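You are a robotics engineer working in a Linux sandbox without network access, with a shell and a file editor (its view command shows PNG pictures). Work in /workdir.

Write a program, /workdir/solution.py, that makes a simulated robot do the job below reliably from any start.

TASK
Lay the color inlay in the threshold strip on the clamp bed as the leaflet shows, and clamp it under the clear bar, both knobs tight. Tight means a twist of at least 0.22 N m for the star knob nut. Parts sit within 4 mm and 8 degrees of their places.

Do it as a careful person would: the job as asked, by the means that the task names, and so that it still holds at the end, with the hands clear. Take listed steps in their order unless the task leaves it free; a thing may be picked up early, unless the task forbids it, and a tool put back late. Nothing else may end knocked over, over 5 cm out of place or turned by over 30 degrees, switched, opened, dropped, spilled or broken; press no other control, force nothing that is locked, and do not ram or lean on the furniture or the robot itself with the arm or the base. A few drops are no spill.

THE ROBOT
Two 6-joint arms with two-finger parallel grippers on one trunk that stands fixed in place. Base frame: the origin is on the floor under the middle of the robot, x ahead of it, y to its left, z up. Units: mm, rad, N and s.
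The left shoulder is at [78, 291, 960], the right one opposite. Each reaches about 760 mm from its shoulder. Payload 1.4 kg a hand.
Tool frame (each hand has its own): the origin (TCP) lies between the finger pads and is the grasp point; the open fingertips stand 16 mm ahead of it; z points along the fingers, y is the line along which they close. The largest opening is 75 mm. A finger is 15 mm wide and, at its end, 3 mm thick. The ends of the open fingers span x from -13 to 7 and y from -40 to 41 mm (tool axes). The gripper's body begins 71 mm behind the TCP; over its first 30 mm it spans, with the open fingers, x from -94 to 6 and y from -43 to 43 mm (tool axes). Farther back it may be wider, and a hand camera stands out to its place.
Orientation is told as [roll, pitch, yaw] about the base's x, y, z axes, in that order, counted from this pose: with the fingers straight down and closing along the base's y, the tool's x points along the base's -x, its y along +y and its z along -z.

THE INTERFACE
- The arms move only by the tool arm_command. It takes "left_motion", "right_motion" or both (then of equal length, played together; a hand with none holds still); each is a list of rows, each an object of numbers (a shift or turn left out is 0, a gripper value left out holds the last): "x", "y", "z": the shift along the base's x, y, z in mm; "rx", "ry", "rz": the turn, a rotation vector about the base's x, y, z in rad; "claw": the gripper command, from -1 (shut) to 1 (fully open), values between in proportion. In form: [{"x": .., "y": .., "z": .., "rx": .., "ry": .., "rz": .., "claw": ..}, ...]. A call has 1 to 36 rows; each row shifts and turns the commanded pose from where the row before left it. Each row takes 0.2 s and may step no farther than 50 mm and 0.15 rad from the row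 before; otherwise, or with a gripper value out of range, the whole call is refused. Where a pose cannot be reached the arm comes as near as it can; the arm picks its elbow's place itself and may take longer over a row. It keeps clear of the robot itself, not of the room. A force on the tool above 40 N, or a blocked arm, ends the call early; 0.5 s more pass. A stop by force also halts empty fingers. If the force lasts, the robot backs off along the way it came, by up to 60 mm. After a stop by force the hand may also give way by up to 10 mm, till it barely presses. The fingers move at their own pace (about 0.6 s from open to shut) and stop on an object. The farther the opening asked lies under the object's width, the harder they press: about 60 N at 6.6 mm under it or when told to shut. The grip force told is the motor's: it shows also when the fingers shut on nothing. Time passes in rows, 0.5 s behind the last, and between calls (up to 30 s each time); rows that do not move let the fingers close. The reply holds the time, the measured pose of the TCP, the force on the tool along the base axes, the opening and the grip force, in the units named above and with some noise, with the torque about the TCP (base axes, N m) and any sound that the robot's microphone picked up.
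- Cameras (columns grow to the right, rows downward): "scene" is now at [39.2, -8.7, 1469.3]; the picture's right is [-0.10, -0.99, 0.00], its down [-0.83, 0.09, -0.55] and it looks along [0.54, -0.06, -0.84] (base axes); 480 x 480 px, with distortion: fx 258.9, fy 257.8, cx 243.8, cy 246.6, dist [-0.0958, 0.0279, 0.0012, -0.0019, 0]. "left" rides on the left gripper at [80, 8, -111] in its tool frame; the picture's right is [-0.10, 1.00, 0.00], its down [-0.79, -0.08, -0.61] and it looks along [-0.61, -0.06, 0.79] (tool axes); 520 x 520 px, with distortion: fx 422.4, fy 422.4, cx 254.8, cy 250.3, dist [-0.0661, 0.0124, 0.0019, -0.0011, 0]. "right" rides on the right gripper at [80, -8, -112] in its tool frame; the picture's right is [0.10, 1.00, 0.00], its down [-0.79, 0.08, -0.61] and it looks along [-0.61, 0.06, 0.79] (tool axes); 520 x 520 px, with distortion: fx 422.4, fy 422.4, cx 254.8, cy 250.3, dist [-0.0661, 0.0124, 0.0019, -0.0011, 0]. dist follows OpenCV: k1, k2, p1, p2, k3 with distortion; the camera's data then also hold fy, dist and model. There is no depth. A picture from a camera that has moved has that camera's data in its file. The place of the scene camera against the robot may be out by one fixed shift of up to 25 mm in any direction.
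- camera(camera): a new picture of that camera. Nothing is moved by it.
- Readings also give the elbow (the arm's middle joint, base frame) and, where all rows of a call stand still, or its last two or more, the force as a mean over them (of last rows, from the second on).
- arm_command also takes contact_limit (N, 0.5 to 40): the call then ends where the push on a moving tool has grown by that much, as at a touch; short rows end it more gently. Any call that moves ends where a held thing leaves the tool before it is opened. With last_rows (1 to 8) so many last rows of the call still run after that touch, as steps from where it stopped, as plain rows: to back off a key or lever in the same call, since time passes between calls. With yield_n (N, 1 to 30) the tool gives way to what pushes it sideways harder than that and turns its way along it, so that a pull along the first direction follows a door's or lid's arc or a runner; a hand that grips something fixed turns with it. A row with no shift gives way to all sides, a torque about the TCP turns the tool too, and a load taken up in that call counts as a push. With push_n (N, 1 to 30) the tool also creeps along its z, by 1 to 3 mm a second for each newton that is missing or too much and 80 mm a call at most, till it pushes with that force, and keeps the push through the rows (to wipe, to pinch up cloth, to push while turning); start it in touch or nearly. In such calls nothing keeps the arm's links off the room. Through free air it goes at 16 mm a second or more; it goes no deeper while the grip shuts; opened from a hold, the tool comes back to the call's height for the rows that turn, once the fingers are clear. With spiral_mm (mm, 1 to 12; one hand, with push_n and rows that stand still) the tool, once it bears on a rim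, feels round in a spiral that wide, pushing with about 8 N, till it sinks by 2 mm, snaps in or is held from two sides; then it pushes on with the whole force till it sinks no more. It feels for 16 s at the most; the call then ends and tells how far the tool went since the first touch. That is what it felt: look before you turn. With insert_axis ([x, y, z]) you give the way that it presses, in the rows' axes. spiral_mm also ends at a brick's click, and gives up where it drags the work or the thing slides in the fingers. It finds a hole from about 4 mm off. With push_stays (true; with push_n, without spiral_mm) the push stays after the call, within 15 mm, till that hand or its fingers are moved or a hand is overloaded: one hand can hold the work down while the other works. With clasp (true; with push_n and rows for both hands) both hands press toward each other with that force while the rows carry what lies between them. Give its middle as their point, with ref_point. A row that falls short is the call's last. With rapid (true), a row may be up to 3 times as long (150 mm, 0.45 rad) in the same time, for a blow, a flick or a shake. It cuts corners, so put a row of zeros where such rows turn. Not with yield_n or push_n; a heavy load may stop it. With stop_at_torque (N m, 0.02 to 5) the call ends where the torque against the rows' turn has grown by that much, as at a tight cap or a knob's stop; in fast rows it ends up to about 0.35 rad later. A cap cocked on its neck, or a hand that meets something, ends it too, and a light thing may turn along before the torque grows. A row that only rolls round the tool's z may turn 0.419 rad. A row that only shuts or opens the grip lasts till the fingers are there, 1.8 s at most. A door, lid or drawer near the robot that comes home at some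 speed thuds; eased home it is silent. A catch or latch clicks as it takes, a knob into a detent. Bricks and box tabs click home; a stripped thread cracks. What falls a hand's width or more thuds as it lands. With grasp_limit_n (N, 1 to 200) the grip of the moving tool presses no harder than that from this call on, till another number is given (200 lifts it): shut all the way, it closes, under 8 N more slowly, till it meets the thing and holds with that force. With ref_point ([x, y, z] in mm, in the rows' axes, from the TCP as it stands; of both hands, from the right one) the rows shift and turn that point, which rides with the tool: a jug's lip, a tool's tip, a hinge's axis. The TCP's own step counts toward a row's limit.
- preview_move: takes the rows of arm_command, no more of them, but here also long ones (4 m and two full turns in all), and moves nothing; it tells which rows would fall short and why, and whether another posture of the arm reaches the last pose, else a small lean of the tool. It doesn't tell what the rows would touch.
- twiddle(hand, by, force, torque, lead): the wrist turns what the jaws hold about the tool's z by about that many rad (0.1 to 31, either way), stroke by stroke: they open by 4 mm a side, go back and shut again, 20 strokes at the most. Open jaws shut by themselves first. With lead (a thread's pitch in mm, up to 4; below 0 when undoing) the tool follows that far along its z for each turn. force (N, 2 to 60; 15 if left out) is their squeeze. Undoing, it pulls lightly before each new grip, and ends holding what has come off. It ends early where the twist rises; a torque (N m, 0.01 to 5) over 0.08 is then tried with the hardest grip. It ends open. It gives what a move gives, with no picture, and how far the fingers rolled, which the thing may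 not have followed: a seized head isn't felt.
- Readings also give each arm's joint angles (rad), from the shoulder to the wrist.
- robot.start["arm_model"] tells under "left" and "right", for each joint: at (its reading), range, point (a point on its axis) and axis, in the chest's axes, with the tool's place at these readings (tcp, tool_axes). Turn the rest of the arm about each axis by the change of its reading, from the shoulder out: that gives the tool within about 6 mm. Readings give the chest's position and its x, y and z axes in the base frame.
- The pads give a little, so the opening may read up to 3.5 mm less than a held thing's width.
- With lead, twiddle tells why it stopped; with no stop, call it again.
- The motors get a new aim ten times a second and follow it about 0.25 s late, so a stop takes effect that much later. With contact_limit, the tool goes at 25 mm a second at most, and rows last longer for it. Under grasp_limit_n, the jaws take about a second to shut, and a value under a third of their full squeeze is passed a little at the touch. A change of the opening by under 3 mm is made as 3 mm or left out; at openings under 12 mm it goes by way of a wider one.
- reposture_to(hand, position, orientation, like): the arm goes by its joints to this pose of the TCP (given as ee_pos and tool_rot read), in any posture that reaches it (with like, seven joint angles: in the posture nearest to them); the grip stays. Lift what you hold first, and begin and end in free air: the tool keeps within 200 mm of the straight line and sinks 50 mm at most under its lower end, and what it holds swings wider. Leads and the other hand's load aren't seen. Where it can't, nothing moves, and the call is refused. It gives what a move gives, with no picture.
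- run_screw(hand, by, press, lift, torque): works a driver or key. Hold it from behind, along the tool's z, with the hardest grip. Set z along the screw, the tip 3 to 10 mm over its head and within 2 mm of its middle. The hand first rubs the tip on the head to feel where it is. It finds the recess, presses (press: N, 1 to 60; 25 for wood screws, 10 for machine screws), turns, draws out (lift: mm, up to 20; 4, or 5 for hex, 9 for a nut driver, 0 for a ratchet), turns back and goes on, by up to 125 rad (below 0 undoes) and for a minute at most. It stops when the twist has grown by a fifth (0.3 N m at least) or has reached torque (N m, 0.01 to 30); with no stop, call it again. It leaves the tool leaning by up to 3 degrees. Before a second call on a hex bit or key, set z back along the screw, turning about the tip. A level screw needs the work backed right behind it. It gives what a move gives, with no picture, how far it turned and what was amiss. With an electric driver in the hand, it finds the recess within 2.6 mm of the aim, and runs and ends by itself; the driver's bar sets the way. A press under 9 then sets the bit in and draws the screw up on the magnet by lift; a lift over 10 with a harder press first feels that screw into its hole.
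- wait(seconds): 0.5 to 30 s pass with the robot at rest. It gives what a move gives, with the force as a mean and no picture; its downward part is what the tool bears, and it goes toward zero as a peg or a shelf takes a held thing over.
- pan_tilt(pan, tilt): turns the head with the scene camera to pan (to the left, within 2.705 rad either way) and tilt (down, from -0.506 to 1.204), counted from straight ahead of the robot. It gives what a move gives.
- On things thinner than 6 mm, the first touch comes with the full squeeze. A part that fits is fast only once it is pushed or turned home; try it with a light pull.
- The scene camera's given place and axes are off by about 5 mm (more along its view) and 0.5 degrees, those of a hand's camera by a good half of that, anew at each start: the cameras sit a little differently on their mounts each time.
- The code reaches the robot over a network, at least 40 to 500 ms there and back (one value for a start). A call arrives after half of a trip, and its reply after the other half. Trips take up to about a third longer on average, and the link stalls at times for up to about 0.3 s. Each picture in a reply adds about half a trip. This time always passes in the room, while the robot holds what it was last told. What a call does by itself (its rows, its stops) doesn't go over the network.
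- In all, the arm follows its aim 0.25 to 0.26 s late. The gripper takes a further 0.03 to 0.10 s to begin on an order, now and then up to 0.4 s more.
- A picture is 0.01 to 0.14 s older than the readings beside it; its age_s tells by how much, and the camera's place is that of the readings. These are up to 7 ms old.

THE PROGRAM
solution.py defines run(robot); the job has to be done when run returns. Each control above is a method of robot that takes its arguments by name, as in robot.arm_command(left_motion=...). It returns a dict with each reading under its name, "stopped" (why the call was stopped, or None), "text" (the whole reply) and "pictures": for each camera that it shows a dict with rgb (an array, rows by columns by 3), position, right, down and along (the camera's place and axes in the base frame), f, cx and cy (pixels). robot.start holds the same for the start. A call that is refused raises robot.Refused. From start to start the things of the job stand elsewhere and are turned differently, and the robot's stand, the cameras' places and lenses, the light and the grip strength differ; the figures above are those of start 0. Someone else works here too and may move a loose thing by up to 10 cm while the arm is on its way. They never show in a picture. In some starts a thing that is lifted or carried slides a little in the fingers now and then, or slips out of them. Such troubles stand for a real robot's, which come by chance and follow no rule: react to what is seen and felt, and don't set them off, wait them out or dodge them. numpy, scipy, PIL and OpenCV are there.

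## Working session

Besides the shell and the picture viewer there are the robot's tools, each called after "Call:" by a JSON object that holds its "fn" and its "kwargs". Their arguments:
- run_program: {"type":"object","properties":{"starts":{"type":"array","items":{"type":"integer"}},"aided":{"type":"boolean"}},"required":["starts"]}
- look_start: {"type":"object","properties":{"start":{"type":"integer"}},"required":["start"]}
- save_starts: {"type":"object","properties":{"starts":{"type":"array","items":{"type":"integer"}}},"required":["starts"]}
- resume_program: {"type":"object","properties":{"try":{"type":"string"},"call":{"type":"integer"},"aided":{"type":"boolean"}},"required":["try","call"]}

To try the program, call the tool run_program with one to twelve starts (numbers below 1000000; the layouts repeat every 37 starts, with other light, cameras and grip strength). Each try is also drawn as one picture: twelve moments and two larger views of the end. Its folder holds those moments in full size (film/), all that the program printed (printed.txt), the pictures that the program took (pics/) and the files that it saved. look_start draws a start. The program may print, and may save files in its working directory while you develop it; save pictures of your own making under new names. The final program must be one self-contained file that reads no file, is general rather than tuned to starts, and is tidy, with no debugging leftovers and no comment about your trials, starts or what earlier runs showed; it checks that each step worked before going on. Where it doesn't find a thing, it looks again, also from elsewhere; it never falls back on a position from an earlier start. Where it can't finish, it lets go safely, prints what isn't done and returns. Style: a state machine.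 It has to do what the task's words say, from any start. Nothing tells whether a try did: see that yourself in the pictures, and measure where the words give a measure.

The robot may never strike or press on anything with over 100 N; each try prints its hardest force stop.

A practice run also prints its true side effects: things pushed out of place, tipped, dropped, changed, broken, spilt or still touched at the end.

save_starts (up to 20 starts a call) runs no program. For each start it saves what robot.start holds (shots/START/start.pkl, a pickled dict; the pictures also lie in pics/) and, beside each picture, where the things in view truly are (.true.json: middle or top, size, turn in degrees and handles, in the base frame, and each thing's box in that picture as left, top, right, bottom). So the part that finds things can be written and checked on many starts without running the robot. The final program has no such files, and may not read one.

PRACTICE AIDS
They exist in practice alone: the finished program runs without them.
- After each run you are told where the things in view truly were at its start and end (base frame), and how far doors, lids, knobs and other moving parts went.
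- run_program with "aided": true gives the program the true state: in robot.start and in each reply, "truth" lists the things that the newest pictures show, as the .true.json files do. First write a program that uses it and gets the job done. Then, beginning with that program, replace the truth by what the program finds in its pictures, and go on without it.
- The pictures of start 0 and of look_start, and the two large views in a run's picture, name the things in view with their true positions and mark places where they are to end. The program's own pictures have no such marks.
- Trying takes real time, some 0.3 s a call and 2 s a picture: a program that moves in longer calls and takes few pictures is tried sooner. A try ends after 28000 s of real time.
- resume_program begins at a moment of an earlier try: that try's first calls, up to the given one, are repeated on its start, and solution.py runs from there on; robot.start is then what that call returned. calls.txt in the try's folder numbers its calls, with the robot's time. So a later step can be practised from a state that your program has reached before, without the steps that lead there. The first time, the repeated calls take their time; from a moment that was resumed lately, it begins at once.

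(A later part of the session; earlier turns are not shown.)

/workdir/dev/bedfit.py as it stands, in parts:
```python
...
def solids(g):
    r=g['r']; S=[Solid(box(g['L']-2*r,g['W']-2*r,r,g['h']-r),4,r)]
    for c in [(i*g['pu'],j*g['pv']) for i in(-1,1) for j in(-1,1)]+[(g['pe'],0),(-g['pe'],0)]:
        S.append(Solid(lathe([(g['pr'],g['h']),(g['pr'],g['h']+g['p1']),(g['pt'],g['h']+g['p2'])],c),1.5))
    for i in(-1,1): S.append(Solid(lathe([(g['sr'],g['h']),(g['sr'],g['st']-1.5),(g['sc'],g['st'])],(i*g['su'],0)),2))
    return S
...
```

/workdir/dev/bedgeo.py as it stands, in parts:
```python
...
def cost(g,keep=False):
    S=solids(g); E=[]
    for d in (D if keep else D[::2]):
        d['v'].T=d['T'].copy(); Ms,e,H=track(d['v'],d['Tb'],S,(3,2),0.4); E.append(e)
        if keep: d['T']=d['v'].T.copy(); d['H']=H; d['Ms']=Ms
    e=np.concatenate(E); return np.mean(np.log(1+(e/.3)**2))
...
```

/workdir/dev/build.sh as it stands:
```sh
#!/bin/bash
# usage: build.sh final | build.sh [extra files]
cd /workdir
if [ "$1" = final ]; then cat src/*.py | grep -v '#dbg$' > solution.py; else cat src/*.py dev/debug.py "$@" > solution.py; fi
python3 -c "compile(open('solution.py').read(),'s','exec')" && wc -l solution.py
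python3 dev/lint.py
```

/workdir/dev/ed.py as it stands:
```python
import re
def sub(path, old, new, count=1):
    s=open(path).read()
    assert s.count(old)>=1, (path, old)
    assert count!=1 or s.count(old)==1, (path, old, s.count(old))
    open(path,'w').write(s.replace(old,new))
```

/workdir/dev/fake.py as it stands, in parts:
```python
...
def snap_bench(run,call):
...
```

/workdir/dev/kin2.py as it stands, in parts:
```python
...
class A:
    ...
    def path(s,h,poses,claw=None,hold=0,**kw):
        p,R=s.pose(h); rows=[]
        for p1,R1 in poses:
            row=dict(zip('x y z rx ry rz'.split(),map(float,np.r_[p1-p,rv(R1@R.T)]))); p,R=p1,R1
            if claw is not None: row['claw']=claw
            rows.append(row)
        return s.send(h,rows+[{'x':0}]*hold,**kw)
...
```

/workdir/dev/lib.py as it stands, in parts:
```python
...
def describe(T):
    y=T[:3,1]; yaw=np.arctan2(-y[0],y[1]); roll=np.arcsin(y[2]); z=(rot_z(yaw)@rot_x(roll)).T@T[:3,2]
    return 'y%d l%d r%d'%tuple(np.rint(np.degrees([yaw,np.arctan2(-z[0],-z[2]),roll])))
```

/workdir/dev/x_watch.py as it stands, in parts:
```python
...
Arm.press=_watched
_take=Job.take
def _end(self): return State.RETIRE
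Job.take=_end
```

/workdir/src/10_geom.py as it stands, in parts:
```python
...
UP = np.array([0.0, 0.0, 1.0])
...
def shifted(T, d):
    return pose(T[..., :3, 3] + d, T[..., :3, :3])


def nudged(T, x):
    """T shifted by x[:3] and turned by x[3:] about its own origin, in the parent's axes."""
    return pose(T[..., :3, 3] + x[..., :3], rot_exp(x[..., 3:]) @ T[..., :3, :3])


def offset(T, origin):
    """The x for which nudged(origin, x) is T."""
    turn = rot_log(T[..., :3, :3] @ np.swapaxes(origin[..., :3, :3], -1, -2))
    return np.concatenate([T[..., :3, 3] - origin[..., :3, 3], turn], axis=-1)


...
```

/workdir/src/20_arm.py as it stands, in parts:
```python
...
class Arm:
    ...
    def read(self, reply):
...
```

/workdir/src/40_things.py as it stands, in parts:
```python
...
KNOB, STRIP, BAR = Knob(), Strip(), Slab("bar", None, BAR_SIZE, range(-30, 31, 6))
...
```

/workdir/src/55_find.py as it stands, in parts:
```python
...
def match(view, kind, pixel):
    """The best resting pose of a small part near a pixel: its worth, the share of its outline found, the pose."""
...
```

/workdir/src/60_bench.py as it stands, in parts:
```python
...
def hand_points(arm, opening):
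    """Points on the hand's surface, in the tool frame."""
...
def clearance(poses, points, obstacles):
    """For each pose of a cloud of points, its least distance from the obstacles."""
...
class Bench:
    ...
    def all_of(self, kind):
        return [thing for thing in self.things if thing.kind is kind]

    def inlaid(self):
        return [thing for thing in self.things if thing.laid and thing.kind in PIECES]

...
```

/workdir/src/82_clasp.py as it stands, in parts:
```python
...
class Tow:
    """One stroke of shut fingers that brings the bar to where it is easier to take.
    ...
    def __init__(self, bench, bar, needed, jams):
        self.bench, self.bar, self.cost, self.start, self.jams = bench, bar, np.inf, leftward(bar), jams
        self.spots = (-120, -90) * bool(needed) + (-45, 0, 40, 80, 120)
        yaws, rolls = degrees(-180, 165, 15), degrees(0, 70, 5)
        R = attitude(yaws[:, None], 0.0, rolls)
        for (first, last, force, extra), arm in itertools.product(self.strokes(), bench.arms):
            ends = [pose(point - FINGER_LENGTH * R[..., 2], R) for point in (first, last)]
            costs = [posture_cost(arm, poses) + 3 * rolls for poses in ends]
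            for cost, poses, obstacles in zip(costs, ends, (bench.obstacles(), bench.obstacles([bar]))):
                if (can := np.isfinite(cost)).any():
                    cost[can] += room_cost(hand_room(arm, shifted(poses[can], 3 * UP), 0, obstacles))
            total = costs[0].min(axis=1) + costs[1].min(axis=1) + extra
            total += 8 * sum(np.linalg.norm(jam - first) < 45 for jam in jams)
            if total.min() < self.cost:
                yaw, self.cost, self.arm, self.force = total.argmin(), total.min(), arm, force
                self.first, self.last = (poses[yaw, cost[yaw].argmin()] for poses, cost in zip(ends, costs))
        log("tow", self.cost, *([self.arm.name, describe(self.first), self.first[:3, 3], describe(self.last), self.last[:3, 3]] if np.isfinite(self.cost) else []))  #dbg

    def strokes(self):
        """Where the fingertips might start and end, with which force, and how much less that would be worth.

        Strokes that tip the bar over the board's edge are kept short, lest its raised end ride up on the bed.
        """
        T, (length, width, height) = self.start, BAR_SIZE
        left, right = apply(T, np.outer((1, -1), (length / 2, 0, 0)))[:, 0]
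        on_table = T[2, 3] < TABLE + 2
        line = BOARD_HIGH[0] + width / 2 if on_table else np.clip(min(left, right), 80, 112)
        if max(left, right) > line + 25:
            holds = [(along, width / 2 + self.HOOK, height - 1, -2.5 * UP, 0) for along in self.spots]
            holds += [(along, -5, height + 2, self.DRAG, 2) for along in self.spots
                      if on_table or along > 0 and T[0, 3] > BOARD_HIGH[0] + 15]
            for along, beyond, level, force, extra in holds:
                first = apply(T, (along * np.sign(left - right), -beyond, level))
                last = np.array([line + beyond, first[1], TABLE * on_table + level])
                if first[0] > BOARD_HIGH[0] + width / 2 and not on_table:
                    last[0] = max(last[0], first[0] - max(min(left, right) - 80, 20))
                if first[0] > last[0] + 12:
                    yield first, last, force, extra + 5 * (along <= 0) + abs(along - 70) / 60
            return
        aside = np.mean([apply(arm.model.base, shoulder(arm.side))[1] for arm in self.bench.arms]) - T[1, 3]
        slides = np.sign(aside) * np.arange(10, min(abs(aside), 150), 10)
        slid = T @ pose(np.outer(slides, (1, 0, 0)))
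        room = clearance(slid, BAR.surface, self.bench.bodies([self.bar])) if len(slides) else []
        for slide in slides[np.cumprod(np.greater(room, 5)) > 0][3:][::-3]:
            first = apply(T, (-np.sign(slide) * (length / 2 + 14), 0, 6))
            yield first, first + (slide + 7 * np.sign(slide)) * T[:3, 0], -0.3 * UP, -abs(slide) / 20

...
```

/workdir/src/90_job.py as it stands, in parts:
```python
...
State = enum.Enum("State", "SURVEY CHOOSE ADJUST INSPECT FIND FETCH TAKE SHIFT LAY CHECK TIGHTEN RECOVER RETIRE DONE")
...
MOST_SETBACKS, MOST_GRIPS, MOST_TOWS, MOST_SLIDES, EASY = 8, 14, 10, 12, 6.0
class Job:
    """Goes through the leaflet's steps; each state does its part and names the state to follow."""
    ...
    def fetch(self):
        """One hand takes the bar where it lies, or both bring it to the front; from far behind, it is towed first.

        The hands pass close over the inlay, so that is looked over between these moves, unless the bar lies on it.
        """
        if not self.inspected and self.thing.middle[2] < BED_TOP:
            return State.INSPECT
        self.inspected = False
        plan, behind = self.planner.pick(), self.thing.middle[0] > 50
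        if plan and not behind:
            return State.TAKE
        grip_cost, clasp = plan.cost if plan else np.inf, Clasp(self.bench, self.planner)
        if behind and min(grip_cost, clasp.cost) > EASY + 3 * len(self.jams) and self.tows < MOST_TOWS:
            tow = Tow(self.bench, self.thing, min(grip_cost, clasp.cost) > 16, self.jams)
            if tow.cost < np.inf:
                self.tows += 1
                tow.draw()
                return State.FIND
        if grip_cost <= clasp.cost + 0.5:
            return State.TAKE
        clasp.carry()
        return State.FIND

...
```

```bash
cd /workdir && cat > /tmp/u2.py <<'E'
exec(open('dev/fake.py').read())
import re,os
for d in sorted(glob.glob('runs/04[4-9]_*')+glob.glob('runs/05*')):
    if not os.path.exists(d+'/dbg.txt') or not os.path.exists(d+'/snaps.pkl'): continue
    L=open(d+'/dbg.txt').read().split('\n'); call=None
    for i,l in enumerate(L):
        m=re.match(r"STATE FETCH .* call (\d+)",l)
        if m: call=int(m.group(1))
        if l.startswith('tow ') and 'inf' not in l:
            b=snap_bench(d[5:],call); bar=b.all_of(BAR)[0]
            for a in b.arms: a.__dict__.setdefault('dead_ends',[])
            if bar.T is None: continue
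            t=time.time(); tow=Tow(b,bar,'inf' in L[i-1],[])
            after=[x for x in L[i+1:i+70] if 'left its seat' in x]
            print(d[5:],call,L[i-1][:11],'KNOCK' if after else '',bar.middle,'\n   old',l[4:]); 
            print('   new',round(tow.cost,2),*([tow.arm.name, describe(tow.first), tow.first[:3, 3], describe(tow.last), tow.last[:3, 3], tow.force] if np.isfinite(tow.cost) else []),round(time.time()-t,1))
E
python3 /tmp/u2.py > /tmp/u2_old.txt
python3 - <<'E'
exec(open('dev/ed.py').read())
sub('src/82_clasp.py',"""            total = costs[0].min(axis=1) + costs[1].min(axis=1) + extra
            total += 8 * sum(np.linalg.norm(jam - first) < 45 for jam in jams)
            if total.min() < self.cost:
                yaw, self.cost, self.arm, self.force = total.argmin(), total.min(), arm, force
                self.first, self.last = (poses[yaw, cost[yaw].argmin()] for poses, cost in zip(ends, costs))
""","""            firsts, lasts = (poses[range(len(yaws)), cost.argmin(axis=1)] for poses, cost in zip(ends, costs))
            total = costs[0].min(axis=1) + costs[1].min(axis=1) + extra + self.brushing(arm, firsts, lasts)
            total += 8 * sum(np.linalg.norm(jam - first) < 45 for jam in jams)
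            if total.min() < self.cost:
                self.cost, self.arm, self.force = total.min(), arm, force
                self.first, self.last = firsts[total.argmin()], lasts[total.argmin()]
""")
sub('src/82_clasp.py',"""    def strokes(self):
""","""    def brushing(self, arm, firsts, lasts):
        \"\"\"A cost for strokes on which the hand would come near the inlay if its fingers slipped off the bar.\"\"\"
        way = nudged(firsts, np.multiply.outer(np.linspace(0, 1, 8), offset(lasts, firsts)))
        inlay = [(piece.kind.solids[0], piece.T) for piece in self.bench.inlaid()]
        room = clearance(shifted(way, -14 * UP), hand_points(arm, 0), inlay)
        return 0.25 * np.maximum(8 - room, 0).sum(axis=0)

    def strokes(self):
""")
E
python3 /tmp/u2.py > /tmp/u2_new.txt; paste -d'\n' /tmp/u2_old.txt /tmp/u2_new.txt | awk 'NR%6==1||NR%6==3||NR%6==5||NR%6==0' | cut -c1-140
```

```text
044_start121 539 clasp inf  [159.3  14.3   3.2] 
   old 11.15 right y-90 l0 r55 [163.1 -64.1  18.6] y-90 l0 r45 [131.4 -64.1  26. ]
   new 11.15 right y-90 l0 r55 [163.1 -64.1  18.6] y-90 l0 r45 [131.4 -64.1  26. ] [-1.4  0.  -4. ] 0.3
   new 11.15 right y-90 l0 r55 [163.1 -64.1  18.6] y-90 l0 r45 [131.4 -64.1  26. ] [-1.4  0.  -4. ] 0.5
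044_start121 557 clasp 10.81  [159.2  13.4   2.6] 
   old 10.53 right y-90 l0 r55 [159.1 -65.7  18.4] y-90 l0 r40 [120.4 -65.7  27. ]
   new 10.53 right y-90 l0 r55 [159.1 -65.7  18.4] y-90 l0 r40 [120.4 -65.7  27. ] [-1.4  0.  -4. ] 0.2
   new 10.53 right y-90 l0 r55 [159.1 -65.7  18.4] y-90 l0 r40 [120.4 -65.7  27. ] [-1.4  0.  -4. ] 0.4
044_start121 575 clasp 7.13   [158.6  12.7   2.3] 
   old 9.94 right y-90 l0 r50 [156.3 -66.8  19.7] y-90 l0 r40 [110.9 -66.8  27. ]
   new 9.94 right y-90 l0 r50 [156.3 -66.8  19.7] y-90 l0 r40 [110.9 -66.8  27. ] [-1.4  0.  -4. ] 0.2
   new 9.94 right y-90 l0 r50 [156.3 -66.8  19.7] y-90 l0 r40 [110.9 -66.8  27. ] [-1.4  0.  -4. ] 0.4
044_start20 546 clasp inf  [154.5 -62.3   3.8] 
   old 9.15 right y-90 l0 r45 [152.2 -23.   22.6] y-90 l0 r40 [133.3 -23.   27. ]
   new 9.15 right y-90 l0 r45 [152.2 -23.   22.6] y-90 l0 r40 [133.3 -23.   27. ] [-1.4  0.  -4. ] 0.3
   new 9.15 right y-90 l0 r45 [152.2 -23.   22.6] y-90 l0 r40 [133.3 -23.   27. ] [-1.4  0.  -4. ] 0.5
044_start20 560 clasp inf  [155.2 -61.5   3.4] 
   old 8.89 right y-90 l0 r45 [150.7 -21.7  22.5] y-90 l0 r35 [125.2 -21.7  27.9]
   new 8.89 right y-90 l0 r45 [150.7 -21.7  22.5] y-90 l0 r35 [125.2 -21.7  27.9] [-1.4  0.  -4. ] 0.3
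   new 8.89 right y-90 l0 r45 [150.7 -21.7  22.5] y-90 l0 r35 [125.2 -21.7  27.9] [-1.4  0.  -4. ] 0.5
044_start20 575 clasp inf  [173.  -58.5  -5.9] 
   old 9.53 right y-90 l0 r45 [158.5 -18.2  14.2] y-90 l0 r40 [136.1 -18.2  15. ]
   new 9.53 right y-90 l0 r45 [158.5 -18.2  14.2] y-90 l0 r40 [136.1 -18.2  15. ] [-1.4  0.  -4. ] 0.4
   new 9.53 right y-90 l0 r45 [158.5 -18.2  14.2] y-90 l0 r40 [136.1 -18.2  15. ] [-1.4  0.  -4. ] 0.7
044_start20 591 clasp inf  [159.1 -58.3  -5.8] 
   old -0.8 right y-105 l0 r40 [ 149.  -237.4    7.1] y-105 l0 r40 [148.6 -90.4   7.2]
   new -0.8 right y-105 l0 r40 [ 149.  -237.4    7.1] y-105 l0 r40 [148.6 -90.4   7.2] [-0.  -0.  -0.3] 0.1
   new -0.8 right y-105 l0 r40 [ 149.  -237.4    7.1] y-105 l0 r40 [148.6 -90.4   7.2] [-0.  -0.  -0.3] 0.2
044_start20 610 clasp inf  [166.2  74.   -6. ] 
   old 4.12 right y-90 l0 r40 [ 158.1 -107.9    7. ] y-90 l0 r45 [156.  -40.9   6. ]
   new 4.12 right y-90 l0 r40 [ 158.1 -107.9    7. ] y-90 l0 r45 [156.  -40.9   6. ] [-0.  -0.  -0.3] 0.0
   new 4.12 right y-90 l0 r40 [ 158.1 -107.9    7. ] y-90 l0 r45 [156.  -40.9   6. ] [-0.  -0.  -0.3] 0.1
044_start74 764 clasp inf  [154.6 -32.1   3.7] 
   old 9.3 right y-90 l0 r45 [ 161.3 -110.3   21.2] y-90 l0 r40 [ 135.5 -110.3   27. ]
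   new 9.3 right y-90 l0 r45 [ 161.3 -110.3   21.2] y-90 l0 r40 [ 135.5 -110.3   27. ] [-1.4  0.  -4. ] 0.3
   new 9.3 right y-90 l0 r45 [ 161.3 -110.3   21.2] y-90 l0 r40 [ 135.5 -110.3   27. ] [-1.4  0.  -4. ] 0.5
044_start81 502 clasp inf  [163.3 -65.3   2.5] 
   old 8.46 right y-90 l0 r45 [ 165.1 -144.4   20.6] y-90 l0 r35 [ 121.5 -144.4   27.9]
   new 8.46 right y-90 l0 r45 [ 165.1 -144.4   20.6] y-90 l0 r35 [ 121.5 -144.4   27.9] [-1.4  0.  -4. ] 0.3
   new 8.46 right y-90 l0 r45 [ 165.1 -144.4   20.6] y-90 l0 r35 [ 121.5 -144.4   27.9] [-1.4  0.  -4. ] 0.5
044_start84 592 clasp inf  [159.7  14.    3. ] 
   old 11.21 right y-90 l0 r55 [163.6 -64.3  18.3] y-90 l0 r45 [131.8 -64.3  26. ]
   new 11.21 right y-90 l0 r55 [163.6 -64.3  18.3] y-90 l0 r45 [131.8 -64.3  26. ] [-1.4  0.  -4. ] 0.3
   new 11.21 right y-90 l0 r55 [163.6 -64.3  18.3] y-90 l0 r45 [131.8 -64.3  26. ] [-1.4  0.  -4. ] 0.5
044_start84 611 clasp 9.56   [159.   12.9   2.7] 
   old 10.45 right y-90 l0 r55 [158.2 -66.4  18.6] y-90 l0 r40 [118.3 -66.4  27. ]
   new 10.45 right y-90 l0 r55 [158.2 -66.4  18.6] y-90 l0 r40 [118.3 -66.4  27. ] [-1.4  0.  -4. ] 0.2
   new 10.45 right y-90 l0 r55 [158.2 -66.4  18.6] y-90 l0 r40 [118.3 -66.4  27. ] [-1.4  0.  -4. ] 0.4
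044_start84 631 clasp 6.74   [158.2  12.    2.4] 
   old 9.8 right y-90 l0 r50 [155.1 -67.7  19.8] y-90 l0 r40 [108.2 -67.7  27. ]
   new 9.8 right y-90 l0 r50 [155.1 -67.7  19.8] y-90 l0 r40 [108.2 -67.7  27. ] [-1.4  0.  -4. ] 0.2
   new 9.8 right y-90 l0 r50 [155.1 -67.7  19.8] y-90 l0 r40 [108.2 -67.7  27. ] [-1.4  0.  -4. ] 0.4
044_start86 533 clasp inf  [ 143.7 -162.3    5.1] 
   old 7.75 right y-90 l0 r45 [ 172.9 -134.5   15.9] y-90 l0 r40 [ 154.  -134.5   24. ]
   new 7.75 right y-90 l0 r45 [ 172.9 -134.5   15.9] y-90 l0 r40 [ 154.  -134.5   24. ] [-0.  -0.  -2.5] 0.2
   new 7.75 right y-90 l0 r45 [ 172.9 -134.5   15.9] y-90 l0 r40 [ 154.  -134.5   24. ] [-0.  -0.  -2.5] 0.3
044_start86 547 clasp inf  [ 130.3 -163.7    6.1] 
   old 6.33 right y-90 l0 r40 [ 154.3 -128.8   24.1] y-90 l0 r35 [ 131.9 -128.8   24.9]
   new 6.33 right y-90 l0 r40 [ 154.3 -128.8   24.1] y-90 l0 r35 [ 131.9 -128.8   24.9] [-0.  -0.  -2.5] 0.2
   new 6.33 right y-90 l0 r40 [ 154.3 -128.8   24.1] y-90 l0 r35 [ 131.9 -128.8   24.9] [-0.  -0.  -2.5] 0.3
044_start86 561 clasp inf  [ 120.7 -164.3    6.1] 
   old 5.74 right y-90 l0 r40 [ 142.5 -127.4   24.2] y-90 l0 r35 [ 123.5 -127.4   24.9]
   new 5.74 right y-90 l0 r40 [ 142.5 -127.4   24.2] y-90 l0 r35 [ 123.5 -127.4   24.9] [-0.  -0.  -2.5] 0.1
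   new 5.74 right y-90 l0 r40 [ 142.5 -127.4   24.2] y-90 l0 r35 [ 123.5 -127.4   24.9] [-0.  -0.  -2.5] 0.2
044_start86 575 clasp inf  [ 111.4 -164.9    6.1] 
   old -3.44 right y-105 l0 r30 [  93.  -344.5   20.8] y-105 l0 r25 [ 102.5 -198.    21.5]
   new -3.44 right y-105 l0 r30 [  93.  -344.5   20.8] y-105 l0 r25 [ 102.5 -198.    21.5] [-0.  -0.  -0.3] 0.1
   new -3.44 right y-105 l0 r30 [  93.  -344.5   20.8] y-105 l0 r25 [ 102.5 -198.    21.5] [-0.  -0.  -0.3] 0.2
046_start158 595 clasp inf  [159.8  14.    2.7] 
   old 11.15 right y-90 l0 r55 [163.8 -64.3  18. ] y-90 l0 r45 [132.1 -64.3  26. ]
   new 11.15 right y-90 l0 r55 [163.8 -64.3  18. ] y-90 l0 r45 [132.1 -64.3  26. ] [-1.4  0.  -4. ] 0.3
   new 11.15 right y-90 l0 r55 [163.8 -64.3  18. ] y-90 l0 r45 [132.1 -64.3  26. ] [-1.4  0.  -4. ] 0.5
046_start158 612 clasp inf  [159.5  13.3   2.6] 
   old 10.56 right y-90 l0 r55 [160.  -65.7  18.3] y-90 l0 r40 [122.2 -65.7  27. ]
   new 10.56 right y-90 l0 r55 [160.  -65.7  18.3] y-90 l0 r40 [122.2 -65.7  27. ] [-1.4  0.  -4. ] 0.3
   new 10.56 right y-90 l0 r55 [160.  -65.7  18.3] y-90 l0 r40 [122.2 -65.7  27. ] [-1.4  0.  -4. ] 0.5
046_start158 630 clasp 8.18   [158.7  12.5   2.4] 
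   old 10.12 right y-90 l0 r55 [156.4 -67.   18.5] y-90 l0 r40 [113.2 -67.   27. ]
   new 10.12 right y-90 l0 r55 [156.4 -67.   18.5] y-90 l0 r40 [113.2 -67.   27. ] [-1.4  0.  -4. ] 0.2
   new 10.12 right y-90 l0 r55 [156.4 -67.   18.5] y-90 l0 r40 [113.2 -67.   27. ] [-1.4  0.  -4. ] 0.4
046_start38 455 clasp inf  [130.8 -33.9   6.4] 
   old 4.42 right y-90 l0 r35 [ 158.  -110.6   25.2] y-90 l0 r30 [ 132.5 -110.6   25.7]
   new 4.42 right y-90 l0 r35 [ 158.  -110.6   25.2] y-90 l0 r30 [ 132.5 -110.6   25.7] [-0.  -0.  -2.5] 0.2
   new 4.42 right y-90 l0 r35 [ 158.  -110.6   25.2] y-90 l0 r30 [ 132.5 -110.6   25.7] [-0.  -0.  -2.5] 0.3
048_start111 649 clasp inf  [154.7 -32.2   3.7] 
   old 9.17 right y-90 l0 r45 [ 161.4 -110.3   21.1] y-90 l0 r40 [ 135.6 -110.3   27. ]
   new 9.17 right y-90 l0 r45 [ 161.4 -110.3   21.1] y-90 l0 r40 [ 135.6 -110.3   27. ] [-1.4  0.  -4. ] 0.3
   new 9.17 right y-90 l0 r45 [ 161.4 -110.3   21.1] y-90 l0 r40 [ 135.6 -110.3   27. ] [-1.4  0.  -4. ] 0.5
048_start57 585 clasp inf  [154.6 -62.2   3.8] 
   old 9.22 right y-90 l0 r45 [152.3 -22.9  22.6] y-90 l0 r40 [133.4 -22.9  27. ]
   new 9.22 right y-90 l0 r45 [152.3 -22.9  22.6] y-90 l0 r40 [133.4 -22.9  27. ] [-1.4  0.  -4. ] 0.3
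   new 9.22 right y-90 l0 r45 [152.3 -22.9  22.6] y-90 l0 r40 [133.4 -22.9  27. ] [-1.4  0.  -4. ] 0.5
048_start57 599 clasp inf  [154.8 -59.8   2.7] 
   old 8.09 right y-90 l0 r40 [147.2 -19.5  23.3] y-90 l0 r30 [104.1 -19.5  28.7]
   new 8.09 right y-90 l0 r40 [147.2 -19.5  23.3] y-90 l0 r30 [104.1 -19.5  28.7] [-1.4  0.  -4. ] 0.3
   new 8.09 right y-90 l0 r40 [147.2 -19.5  23.3] y-90 l0 r30 [104.1 -19.5  28.7] [-1.4  0.  -4. ] 0.5
048_start57 621 clasp inf  [173.2 -57.8  -5.9] 
   old 9.6 right y-90 l0 r45 [159.1 -17.6  14.2] y-90 l0 r40 [136.1 -17.6  15. ]
   new 9.6 right y-90 l0 r45 [159.1 -17.6  14.2] y-90 l0 r40 [136.1 -17.6  15. ] [-1.4  0.  -4. ] 0.4
   new 9.6 right y-90 l0 r45 [159.1 -17.6  14.2] y-90 l0 r40 [136.1 -17.6  15. ] [-1.4  0.  -4. ] 0.7
048_start57 638 clasp inf  [158.3 -57.3  -5.8] 
   old -0.99 right y-105 l0 r35 [ 144.8 -236.7    8. ] y-105 l0 r40 [146.9 -89.4   7.2]
   new -0.99 right y-105 l0 r35 [ 144.8 -236.7    8. ] y-105 l0 r40 [146.9 -89.4   7.2] [-0.  -0.  -0.3] 0.1
   new -0.99 right y-105 l0 r35 [ 144.8 -236.7    8. ] y-105 l0 r40 [146.9 -89.4   7.2] [-0.  -0.  -0.3] 0.2
048_start57 657 clasp inf  [172.5  74.   -6. ] 
   old 5.41 right y-90 l0 r45 [ 161. -108.    6.] y-90 l0 r45 [160.9 -61.    6. ]
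   new 5.41 right y-90 l0 r45 [ 161. -108.    6.] y-90 l0 r45 [160.9 -61.    6. ] [-0.  -0.  -0.3] 0.0
   new 5.41 right y-90 l0 r45 [ 161. -108.    6.] y-90 l0 r45 [160.9 -61.    6. ] [-0.  -0.  -0.3] 0.1
048_start63 491 clasp inf  [141.4  20.4   4.4] 
   old 2.47 left y-120 l0 r20 [169.5 101.4  12. ] y-120 l0 r15 [137.2 100.7  27.4]
   new 2.47 left y-120 l0 r20 [169.5 101.4  12. ] y-120 l0 r15 [137.2 100.7  27.4] [-0.  -0.  -2.5] 0.3
   new 2.47 left y-120 l0 r20 [169.5 101.4  12. ] y-120 l0 r15 [137.2 100.7  27.4] [-0.  -0.  -2.5] 0.4
048_start63 510 clasp inf  [140.1  20.    4.7] 
   old -2.5 left y-105 l0 r10 [137.4 202.8  21.4] y-105 l0 r15 [135.9 106.2  21.1]
   new -2.5 left y-105 l0 r10 [137.4 202.8  21.4] y-105 l0 r15 [135.9 106.2  21.1] [-0.  -0.  -0.3] 0.1
   new -2.5 left y-105 l0 r10 [137.4 202.8  21.4] y-105 l0 r15 [135.9 106.2  21.1] [-0.  -0.  -0.3] 0.1
048_start78 459 clasp inf  [161.4 141.2   3.3] 
   old 2.83 left y-120 l0 r25 [207.9 211.8  17. ] y-120 l0 r20 [180.2 211.2  27. ]
   new 2.83 left y-120 l0 r25 [207.9 211.8  17. ] y-120 l0 r20 [180.2 211.2  27. ] [-0.  -0.  -2.5] 0.4
   new 2.83 left y-120 l0 r25 [207.9 211.8  17. ] y-120 l0 r20 [180.2 211.2  27. ] [-0.  -0.  -2.5] 0.7
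048_start78 491 clasp inf  [146.8 140.5   3.6] 
   old 1.95 left y-120 l0 r20 [184.7 216.9  15.6] y-120 l0 r10 [151.2 215.5  27.7]
   new 1.95 left y-120 l0 r20 [184.7 216.9  15.6] y-120 l0 r10 [151.2 215.5  27.7] [-0.  -0.  -2.5] 0.3
   new 1.95 left y-120 l0 r20 [184.7 216.9  15.6] y-120 l0 r10 [151.2 215.5  27.7] [-0.  -0.  -2.5] 0.5
048_start83 647 clasp inf  [ 137.  -160.3    6.1] 
   old 7.32 right y-90 l0 r45 [ 163.2 -128.7   15.2] y-90 l0 r40 [ 144.3 -128.7   24. ]
   new 7.32 right y-90 l0 r45 [ 163.2 -128.7   15.2] y-90 l0 r40 [ 144.3 -128.7   24. ] [-0.  -0.  -2.5] 0.2
   new 7.32 right y-90 l0 r45 [ 163.2 -128.7   15.2] y-90 l0 r40 [ 144.3 -128.7   24. ] [-0.  -0.  -2.5] 0.3
049_start118 579 clasp inf  [163.3 -65.2   2.4] 
   old 8.41 right y-90 l0 r45 [ 165.1 -144.4   20.6] y-90 l0 r35 [ 121.6 -144.4   27.9]
   new 8.41 right y-90 l0 r45 [ 165.1 -144.4   20.6] y-90 l0 r35 [ 121.6 -144.4   27.9] [-1.4  0.  -4. ] 0.3
   new 8.41 right y-90 l0 r45 [ 165.1 -144.4   20.6] y-90 l0 r35 [ 121.6 -144.4   27.9] [-1.4  0.  -4. ] 0.5
049_start120 622 clasp inf  [ 137.1 -160.3    6.1] 
   old 7.41 right y-90 l0 r45 [ 163.3 -128.7   15.2] y-90 l0 r40 [ 144.4 -128.7   24. ]
   new 7.41 right y-90 l0 r45 [ 163.3 -128.7   15.2] y-90 l0 r40 [ 144.4 -128.7   24. ] [-0.  -0.  -2.5] 0.2
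   new 7.41 right y-90 l0 r45 [ 163.3 -128.7   15.2] y-90 l0 r40 [ 144.4 -128.7   24. ] [-0.  -0.  -2.5] 0.3
049_start123 600 clasp inf  [ 143.7 -162.4    5.2] 
   old 7.71 right y-90 l0 r45 [ 172.8 -134.7   16. ] y-90 l0 r40 [ 153.9 -134.7   24. ]
   new 7.71 right y-90 l0 r45 [ 172.8 -134.7   16. ] y-90 l0 r40 [ 153.9 -134.7   24. ] [-0.  -0.  -2.5] 0.2
   new 7.71 right y-90 l0 r45 [ 172.8 -134.7   16. ] y-90 l0 r40 [ 153.9 -134.7   24. ] [-0.  -0.  -2.5] 0.3
049_start123 619 clasp inf  [ 131.8 -164.     6.1] 
   old 6.56 right y-90 l0 r40 [ 156.8 -130.1   24.1] y-90 l0 r35 [ 137.1 -130.1   24.9]
   new 6.56 right y-90 l0 r40 [ 156.8 -130.1   24.1] y-90 l0 r35 [ 137.1 -130.1   24.9] [-0.  -0.  -2.5] 0.2
   new 6.56 right y-90 l0 r40 [ 156.8 -130.1   24.1] y-90 l0 r35 [ 137.1 -130.1   24.9] [-0.  -0.  -2.5] 0.3
049_start123 638 clasp inf  [ 122.7 -165.3    6.1] 
   old 5.79 right y-90 l0 r40 [ 145.4 -129.    24.1] y-90 l0 r35 [ 123.9 -129.    24.9]
   new 5.79 right y-90 l0 r40 [ 145.4 -129.    24.1] y-90 l0 r35 [ 123.9 -129.    24.9] [-0.  -0.  -2.5] 0.1
   new 5.79 right y-90 l0 r40 [ 145.4 -129.    24.1] y-90 l0 r35 [ 123.9 -129.    24.9] [-0.  -0.  -2.5] 0.2
049_start123 657 clasp inf  [ 111.6 -166.1    6.1] 
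   old -3.48 right y-105 l0 r30 [  90.8 -345.4   20.7] y-105 l0 r25 [ 102.3 -199.1   21.5]
   new -3.48 right y-105 l0 r30 [  90.8 -345.4   20.7] y-105 l0 r25 [ 102.3 -199.1   21.5] [-0.  -0.  -0.3] 0.1
   new -3.48 right y-105 l0 r30 [  90.8 -345.4   20.7] y-105 l0 r25 [ 102.3 -199.1   21.5] [-0.  -0.  -0.3] 0.2
049_start148 644 clasp inf  [154.6 -32.1   3.7] 
   old 9.28 right y-90 l0 r45 [ 161.4 -110.3   21.2] y-90 l0 r40 [ 135.6 -110.3   27. ]
   new 9.28 right y-90 l0 r45 [ 161.4 -110.3   21.2] y-90 l0 r40 [ 135.6 -110.3   27. ] [-1.4  0.  -4. ] 0.3
   new 9.28 right y-90 l0 r45 [ 161.4 -110.3   21.2] y-90 l0 r40 [ 135.6 -110.3   27. ] [-1.4  0.  -4. ] 0.5
049_start75 450 clasp inf  [130.8 -34.    6.5] 
   old 4.43 right y-90 l0 r35 [ 157.9 -110.6   25.3] y-90 l0 r30 [ 132.5 -110.6   25.7]
   new 4.43 right y-90 l0 r35 [ 157.9 -110.6   25.3] y-90 l0 r30 [ 132.5 -110.6   25.7] [-0.  -0.  -2.5] 0.2
   new 4.43 right y-90 l0 r35 [ 157.9 -110.6   25.3] y-90 l0 r30 [ 132.5 -110.6   25.7] [-0.  -0.  -2.5] 0.3
049_start83 638 clasp inf  [ 137.1 -160.3    6. ] 
   old 7.3 right y-90 l0 r45 [ 163.3 -128.7   15.1] y-90 l0 r40 [ 144.4 -128.7   24. ]
   new 7.3 right y-90 l0 r45 [ 163.3 -128.7   15.1] y-90 l0 r40 [ 144.4 -128.7   24. ] [-0.  -0.  -2.5] 0.2
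   new 7.3 right y-90 l0 r45 [ 163.3 -128.7   15.1] y-90 l0 r40 [ 144.4 -128.7   24. ] [-0.  -0.  -2.5] 0.3
049_start94 673 clasp inf  [154.5 -62.2   3.9] 
   old 9.16 right y-90 l0 r45 [152.1 -22.9  22.7] y-90 l0 r40 [133.2 -22.9  27. ]
   new 9.16 right y-90 l0 r45 [152.1 -22.9  22.7] y-90 l0 r40 [133.2 -22.9  27. ] [-1.4  0.  -4. ] 0.3
   new 9.16 right y-90 l0 r45 [152.1 -22.9  22.7] y-90 l0 r40 [133.2 -22.9  27. ] [-1.4  0.  -4. ] 0.5
049_start94 693 clasp inf  [154.8 -59.4   2.8] 
   old 8.12 right y-90 l0 r40 [147.5 -19.2  23.4] y-90 l0 r30 [105.2 -19.2  28.7]
   new 8.12 right y-90 l0 r40 [147.5 -19.2  23.4] y-90 l0 r30 [105.2 -19.2  28.7] [-1.4  0.  -4. ] 0.3
   new 8.12 right y-90 l0 r40 [147.5 -19.2  23.4] y-90 l0 r30 [105.2 -19.2  28.7] [-1.4  0.  -4. ] 0.5
049_start94 717 clasp inf  [163.5 -56.9  -5.9] 
   old -0.95 right y-105 l0 r35 [ 143.5 -236.1    8. ] y-105 l0 r40 [150.9 -89.    7.2]
   new -0.95 right y-105 l0 r35 [ 143.5 -236.1    8. ] y-105 l0 r40 [150.9 -89.    7.2] [-0.  -0.  -0.3] 0.1
   new -0.95 right y-105 l0 r35 [ 143.5 -236.1    8. ] y-105 l0 r40 [150.9 -89.    7.2] [-0.  -0.  -0.3] 0.2
049_start94 740 clasp 8.18   [180.7  77.3  -6. ] 
   old 12.91 left y-120 l0 r60 [168.5 204.8  10.5] y-120 l0 r50 [135.7 204.   12.9]
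   new 12.91 left y-120 l0 r60 [168.5 204.8  10.5] y-120 l0 r50 [135.7 204.   12.9] [-1.4  0.  -4. ] 0.3
   new 12.91 left y-120 l0 r60 [168.5 204.8  10.5] y-120 l0 r50 [135.7 204.   12.9] [-1.4  0.  -4. ] 0.4
052_start29 671 clasp 6.47   [181.6  66.4  -6. ] 
   old 10.21 left y-105 l0 r50 [172.7 189.8  12.9] y-105 l0 r40 [136.4 189.3  15. ]
   new 10.21 left y-105 l0 r50 [172.7 189.8  12.9] y-105 l0 r40 [136.4 189.3  15. ] [-1.4  0.  -4. ] 0.3
   new 10.49 left y-105 l0 r50 [172.7 189.8  12.9] y-105 l0 r40 [136.4 189.3  15. ] [-1.4  0.  -4. ] 0.4
052_start30 531 clasp 6.54   [169.6   9.8   0.5] 
   old 9.87 left y-120 l0 r55 [163.8  96.7  17.4] y-120 l0 r35 [99.4 94.6 27.9]
   new 9.87 left y-120 l0 r55 [163.8  96.7  17.4] y-120 l0 r35 [99.4 94.6 27.9] [-1.4  0.  -4. ] 0.3
   new 13.67 left y-105 l0 r55 [167.3 133.   16.6] y-105 l0 r35 [103.4 132.   27.9] [-1.4  0.  -4. ] 0.4
052_start67 584 clasp 6.6 [  [169.6   9.6   0.5] 
   old 9.79 left y-120 l0 r55 [163.9  96.6  17.3] y-120 l0 r35 [99.5 94.5 27.9]
   new 9.79 left y-120 l0 r55 [163.9  96.6  17.3] y-120 l0 r35 [99.5 94.5 27.9] [-1.4  0.  -4. ] 0.2
   new 15.81 left y-90 l0 r65 [165.4 129.3  13.9] y-90 l0 r40 [101.9 129.3  27. ] [-1.4  0.  -4. ] 0.4
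053_start104 694 clasp 6.56  KNOCK [169.6   9.8   0.6] 
   old 9.87 left y-120 l0 r55 [163.8  96.7  17.4] y-120 l0 r35 [99.4 94.6 27.9]
   new 9.87 left y-120 l0 r55 [163.8  96.7  17.4] y-120 l0 r35 [99.4 94.6 27.9] [-1.4  0.  -4. ] 0.3
   new 14.37 left y-105 l0 r55 [167.3 133.   16.6] y-105 l0 r35 [103.4 132.   27.9] [-1.4  0.  -4. ] 0.4
053_start104 891 clasp inf KNOCK [171.7  10.2   0.4] 
   old 10.57 left y-120 l0 r55 [168.3  96.8  19.4] y-120 l0 r40 [102.8  95.3  27. ]
   new 10.57 left y-120 l0 r55 [168.3  96.8  19.4] y-120 l0 r40 [102.8  95.3  27. ] [-1.4  0.  -4. ] 0.3
   new 16.57 left y-105 l0 r55 [171.9 133.1  19.4] y-105 l0 r40 [106.8 132.3  27. ] [-1.4  0.  -4. ] 0.5
053_start104 1008 clasp inf  [171.4  11.3   0.3] 
   old 18.42 left y-120 l0 r55 [167.6  97.8  19.2] y-120 l0 r35 [102.6  95.7  27.9]
   new 10.42 left y-120 l0 r55 [167.6  97.8  19.2] y-120 l0 r35 [102.6  95.7  27.9] [-1.4  0.  -4. ] 0.3
   new 12.73 left y-105 l0 r55 [171.1 134.2  19.2] y-105 l0 r35 [106.5 133.1  27.9] [-1.4  0.  -4. ] 0.5
053_start104 1082 clasp inf  [172.7  10.1   0.3] 
   old 18.78 right y-90 l0 r45 [ 173.7 -112.6    5.9] y-90 l0 r40 [ 130.1 -112.6   24. ]
   new 10.53 left y-120 l0 r55 [169.3  96.6  19.4] y-120 l0 r35 [104.1  94.5  27.9] [-1.4  0.  -4. ] 0.3
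   new 16.68 left y-105 l0 r55 [173.1 132.9  19.4] y-105 l0 r40 [107.1 132.1  27. ] [-1.4  0.  -4. ] 0.5
053_start30 596 clasp 6.78  KNOCK [169.5   9.8   0.6] 
   old 9.95 left y-120 l0 r55 [163.8  96.8  17.5] y-120 l0 r35 [99.5 94.7 27.9]
   new 9.95 left y-120 l0 r55 [163.8  96.8  17.5] y-120 l0 r35 [99.5 94.7 27.9] [-1.4  0.  -4. ] 0.2
   new 14.2 left y-105 l0 r55 [167.3 133.1  16.6] y-105 l0 r35 [103.5 132.   27.9] [-1.4  0.  -4. ] 0.4
053_start30 734 clasp inf  [172.3   9.3   0.3] 
   old 10.71 left y-120 l0 r55 [174.3 135.5  19.4] y-120 l0 r35 [109.8 133.4  27.9]
   new 10.71 left y-120 l0 r55 [174.3 135.5  19.4] y-120 l0 r35 [109.8 133.4  27.9] [-1.4  0.  -4. ] 0.3
   new 16.93 left y-105 l0 r55 [172.9 132.1  19.4] y-105 l0 r40 [107.7 131.3  27. ] [-1.4  0.  -4. ] 0.5
053_start30 1743 clasp inf KNOCK [173.    8.7   0.3] 
   old 13.98 left y-120 l0 r55 [164.8  55.5  19.4] y-120 l0 r40 [99. 54. 27.]
   new 10.69 left y-120 l0 r55 [175.4 134.8  19.4] y-120 l0 r35 [110.6 132.7  27.9] [-1.4  0.  -4. ] 0.3
   new 16.31 left y-105 l0 r55 [174.  131.5  19.4] y-105 l0 r40 [108.5 130.7  27. ] [-1.4  0.  -4. ] 0.5
053_start66 871 clasp 6.49   [181.4  66.6  -5.9] 
   old 10.49 left y-105 l0 r55 [168.6 150.4  11.9] y-105 l0 r45 [135.4 149.9  14. ]
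   new 10.49 left y-105 l0 r55 [168.6 150.4  11.9] y-105 l0 r45 [135.4 149.9  14. ] [-1.4  0.  -4. ] 0.2
   new 11.19 left y-105 l0 r50 [172.3 190.   13.2] y-105 l0 r40 [136.4 189.5  15. ] [-1.4  0.  -4. ] 0.4
```

```bash
cd /workdir && cat dev/snap.py dev/_stop.py; head -c 300 dev/_snap.py; echo; tail -n 4 dev/_snap.py | cut -c1-200
```

```text
# usage: snap.py RUN CALL -> dev/_snap.py (SNAP blob + run that resumes the job); without CALL lists snapshots
import pickle,sys,zlib,base64
S=[]
with open('/workdir/runs/'+sys.argv[1]+'/snaps.pkl','rb') as f:
    while True:
        try: S.append(pickle.load(f))
        except EOFError: break
if len(sys.argv)<3: print([(n,d['state'],d['step']) for n,d in S])
else:
    s=[x for x in S if x[0]==int(sys.argv[2])][0]
    open('/workdir/dev/_snap.py','w').write('\nSNAP=%r\ndef run(robot):\n    job,state=restore(robot,SNAP); job.run(state)\n'%base64.b64encode(zlib.compress(pickle.dumps(s))))

_choose=Job.choose
Job.choose=lambda self: State.DONE if Step(BAR,0) in self.done else _choose(self)

SNAP=b'eJzsvHk4VX/bNm6MiGgQzZnJkCmS1oeQCoUoKjOFTJmTilQyNIkIGRKimQyl1mcnIUOKyJAxU+bMinprX9v3+R3Pe3ffPff9ff54j+O3/9jVau29197XfJ7ntfyZIhdK0NP9eujyMZyIEA1jdvew9LCNCGPUUTOJCJtv7+zuamvtYWsTcT6M0e3nH3COta2zbYQWeldrqtymdT+MydH2kMfPf1c92hfz69/MbvaH7X4deD+48uvPA55hzI7UIz9fbccSxuPs6eR6TMrc2sXNVsrJ09HD3tLNzfJY

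SNAP=b'eJzsvHk4VX/bNm6MiGgQzZnJkCmS1oeQCoUoKjOFTJmTilQyNIkIGRKimQyl1mcnIUOKyJAxU+bMinprX9v3+R3Pe3ffPff9ff54j+O3/9jVau29197XfJ7ntfyZIhdK0NP9eujyMZyIEA1jdvew9LCNCGPUUTOJCJtv7+zuamvtYWsTcT6M0e3nH3COta2zb
def run(robot):
    job,state=restore(robot,SNAP); job.run(state)
```

```bash
cd /workdir && python3 - <<'E'
exec(open('dev/ed.py').read())
sub('src/90_job.py',"""        if behind and min(grip_cost, clasp.cost) > EASY + 3 * len(self.jams) and self.tows < MOST_TOWS:
            tow = Tow(self.bench, self.thing, min(grip_cost, clasp.cost) > 16, self.jams)
            if tow.cost < np.inf:
""","""        cost = min(grip_cost, clasp.cost)
        if behind and cost > EASY + 3 * len(self.jams) and self.tows < MOST_TOWS:
            tow = Tow(self.bench, self.thing, cost > 16, self.jams)
            if tow.cost < cost + EASY:
""")
open('dev/_stop2.py','w').write('''
_take=Job.take
Job.take=lambda self: State.DONE if self.step.kind is BAR else _take(self)
''')
E
python3 dev/snap.py 053_start30 596 && dev/build.sh dev/_snap.py dev/_stop2.py
```

```text
3004 solution.py
unknown attribute model __dict__ 2983
unknown attribute lag __dict__ 2983
unknown attribute model __dict__ 2974
unknown attribute lag __dict__ 2974
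```

Call:
{"fn": "resume_program", "kwargs": {"try": "053_start30", "call": 596}}

```text
start 30: the program ran to its end; ended at 1354 s after 37 calls; force stops 0; side effects: none; picture: runs/054_start30/film.png
truly, at the start (base frame, mm): grooved threshold strip middle [432.0, -82.0, 758.0], turned 109.0 degrees; blue inlay piece middle [617.0, 212.0, 758.0], turned -79.0 degrees; blue inlay piece middle [528.0, -256.0, 758.0], turned -81.0 degrees; brown inlay piece middle [468.0, -304.0, 758.0], turned -99.0 degrees; brown inlay piece middle [640.0, -340.0, 758.0], turned -59.0 degrees; green inlay piece middle [579.0, -338.0, 758.0], turned -37.0 degrees; green inlay piece middle [395.0, 365.0, 758.0], turned 55.0 degrees; pink inlay piece middle [638.0, 330.0, 758.0], turned 158.0 degrees; pink inlay piece middle [509.0, 235.0, 758.0], turned -117.0 degrees; black inlay piece middle [535.0, 340.0, 758.0], turned -10.0 degrees; black inlay piece middle [718.0, -234.0, 752.0], turned -19.0 degrees; clear pressure bar middle [735.0, -10.0, 752.0], turned -97.0 degrees; star knob nut middle [576.0, 279.0, 763.0], turned 43.0 degrees; star knob nut middle [441.0, -406.0, 763.0], turned 101.0 degrees; inlay parts board middle [547.0, -20.0, 746.0], turned -90.0 degrees; inlay clamp bed middle [567.0, -20.0, 782.0], turned -90.0 degrees
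truly, at the end (base frame, mm): grooved threshold strip middle [567.0, -19.0, 778.0], turned -90.0 degrees; blue inlay piece middle [567.0, -7.0, 787.0], turned 89.0 degrees; blue inlay piece middle [567.0, -32.0, 787.0], turned -90.0 degrees; brown inlay piece middle [567.0, 18.0, 787.0], turned 89.0 degrees; brown inlay piece middle [567.0, -57.0, 787.0], turned -90.0 degrees; green inlay piece middle [567.0, -81.0, 787.0], turned -90.0 degrees; green inlay piece middle [567.0, 42.0, 787.0], turned 90.0 degrees; pink inlay piece middle [567.0, -104.0, 787.0], turned 90.0 degrees; pink inlay piece middle [567.0, 66.0, 787.0], turned 90.0 degrees; black inlay piece middle [568.0, 86.0, 787.0], turned 90.0 degrees; black inlay piece middle [566.0, -125.0, 787.0], turned -90.0 degrees; clear pressure bar middle [445.0, -21.0, 758.0], turned -91.0 degrees; star knob nut middle [576.0, 279.0, 763.0], turned 43.0 degrees; inlay clamp bed middle [567.0, -20.0, 782.0], turned -90.0 degrees; inlay parts board middle [547.0, -20.0, 746.0], turned -90.0 degrees; inlay leaflet middle [936.0, 72.0, 873.0], turned -86.0 degrees
Not done: laying a bar, laying a knob, laying a knob, tightening the knobs (None).
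```

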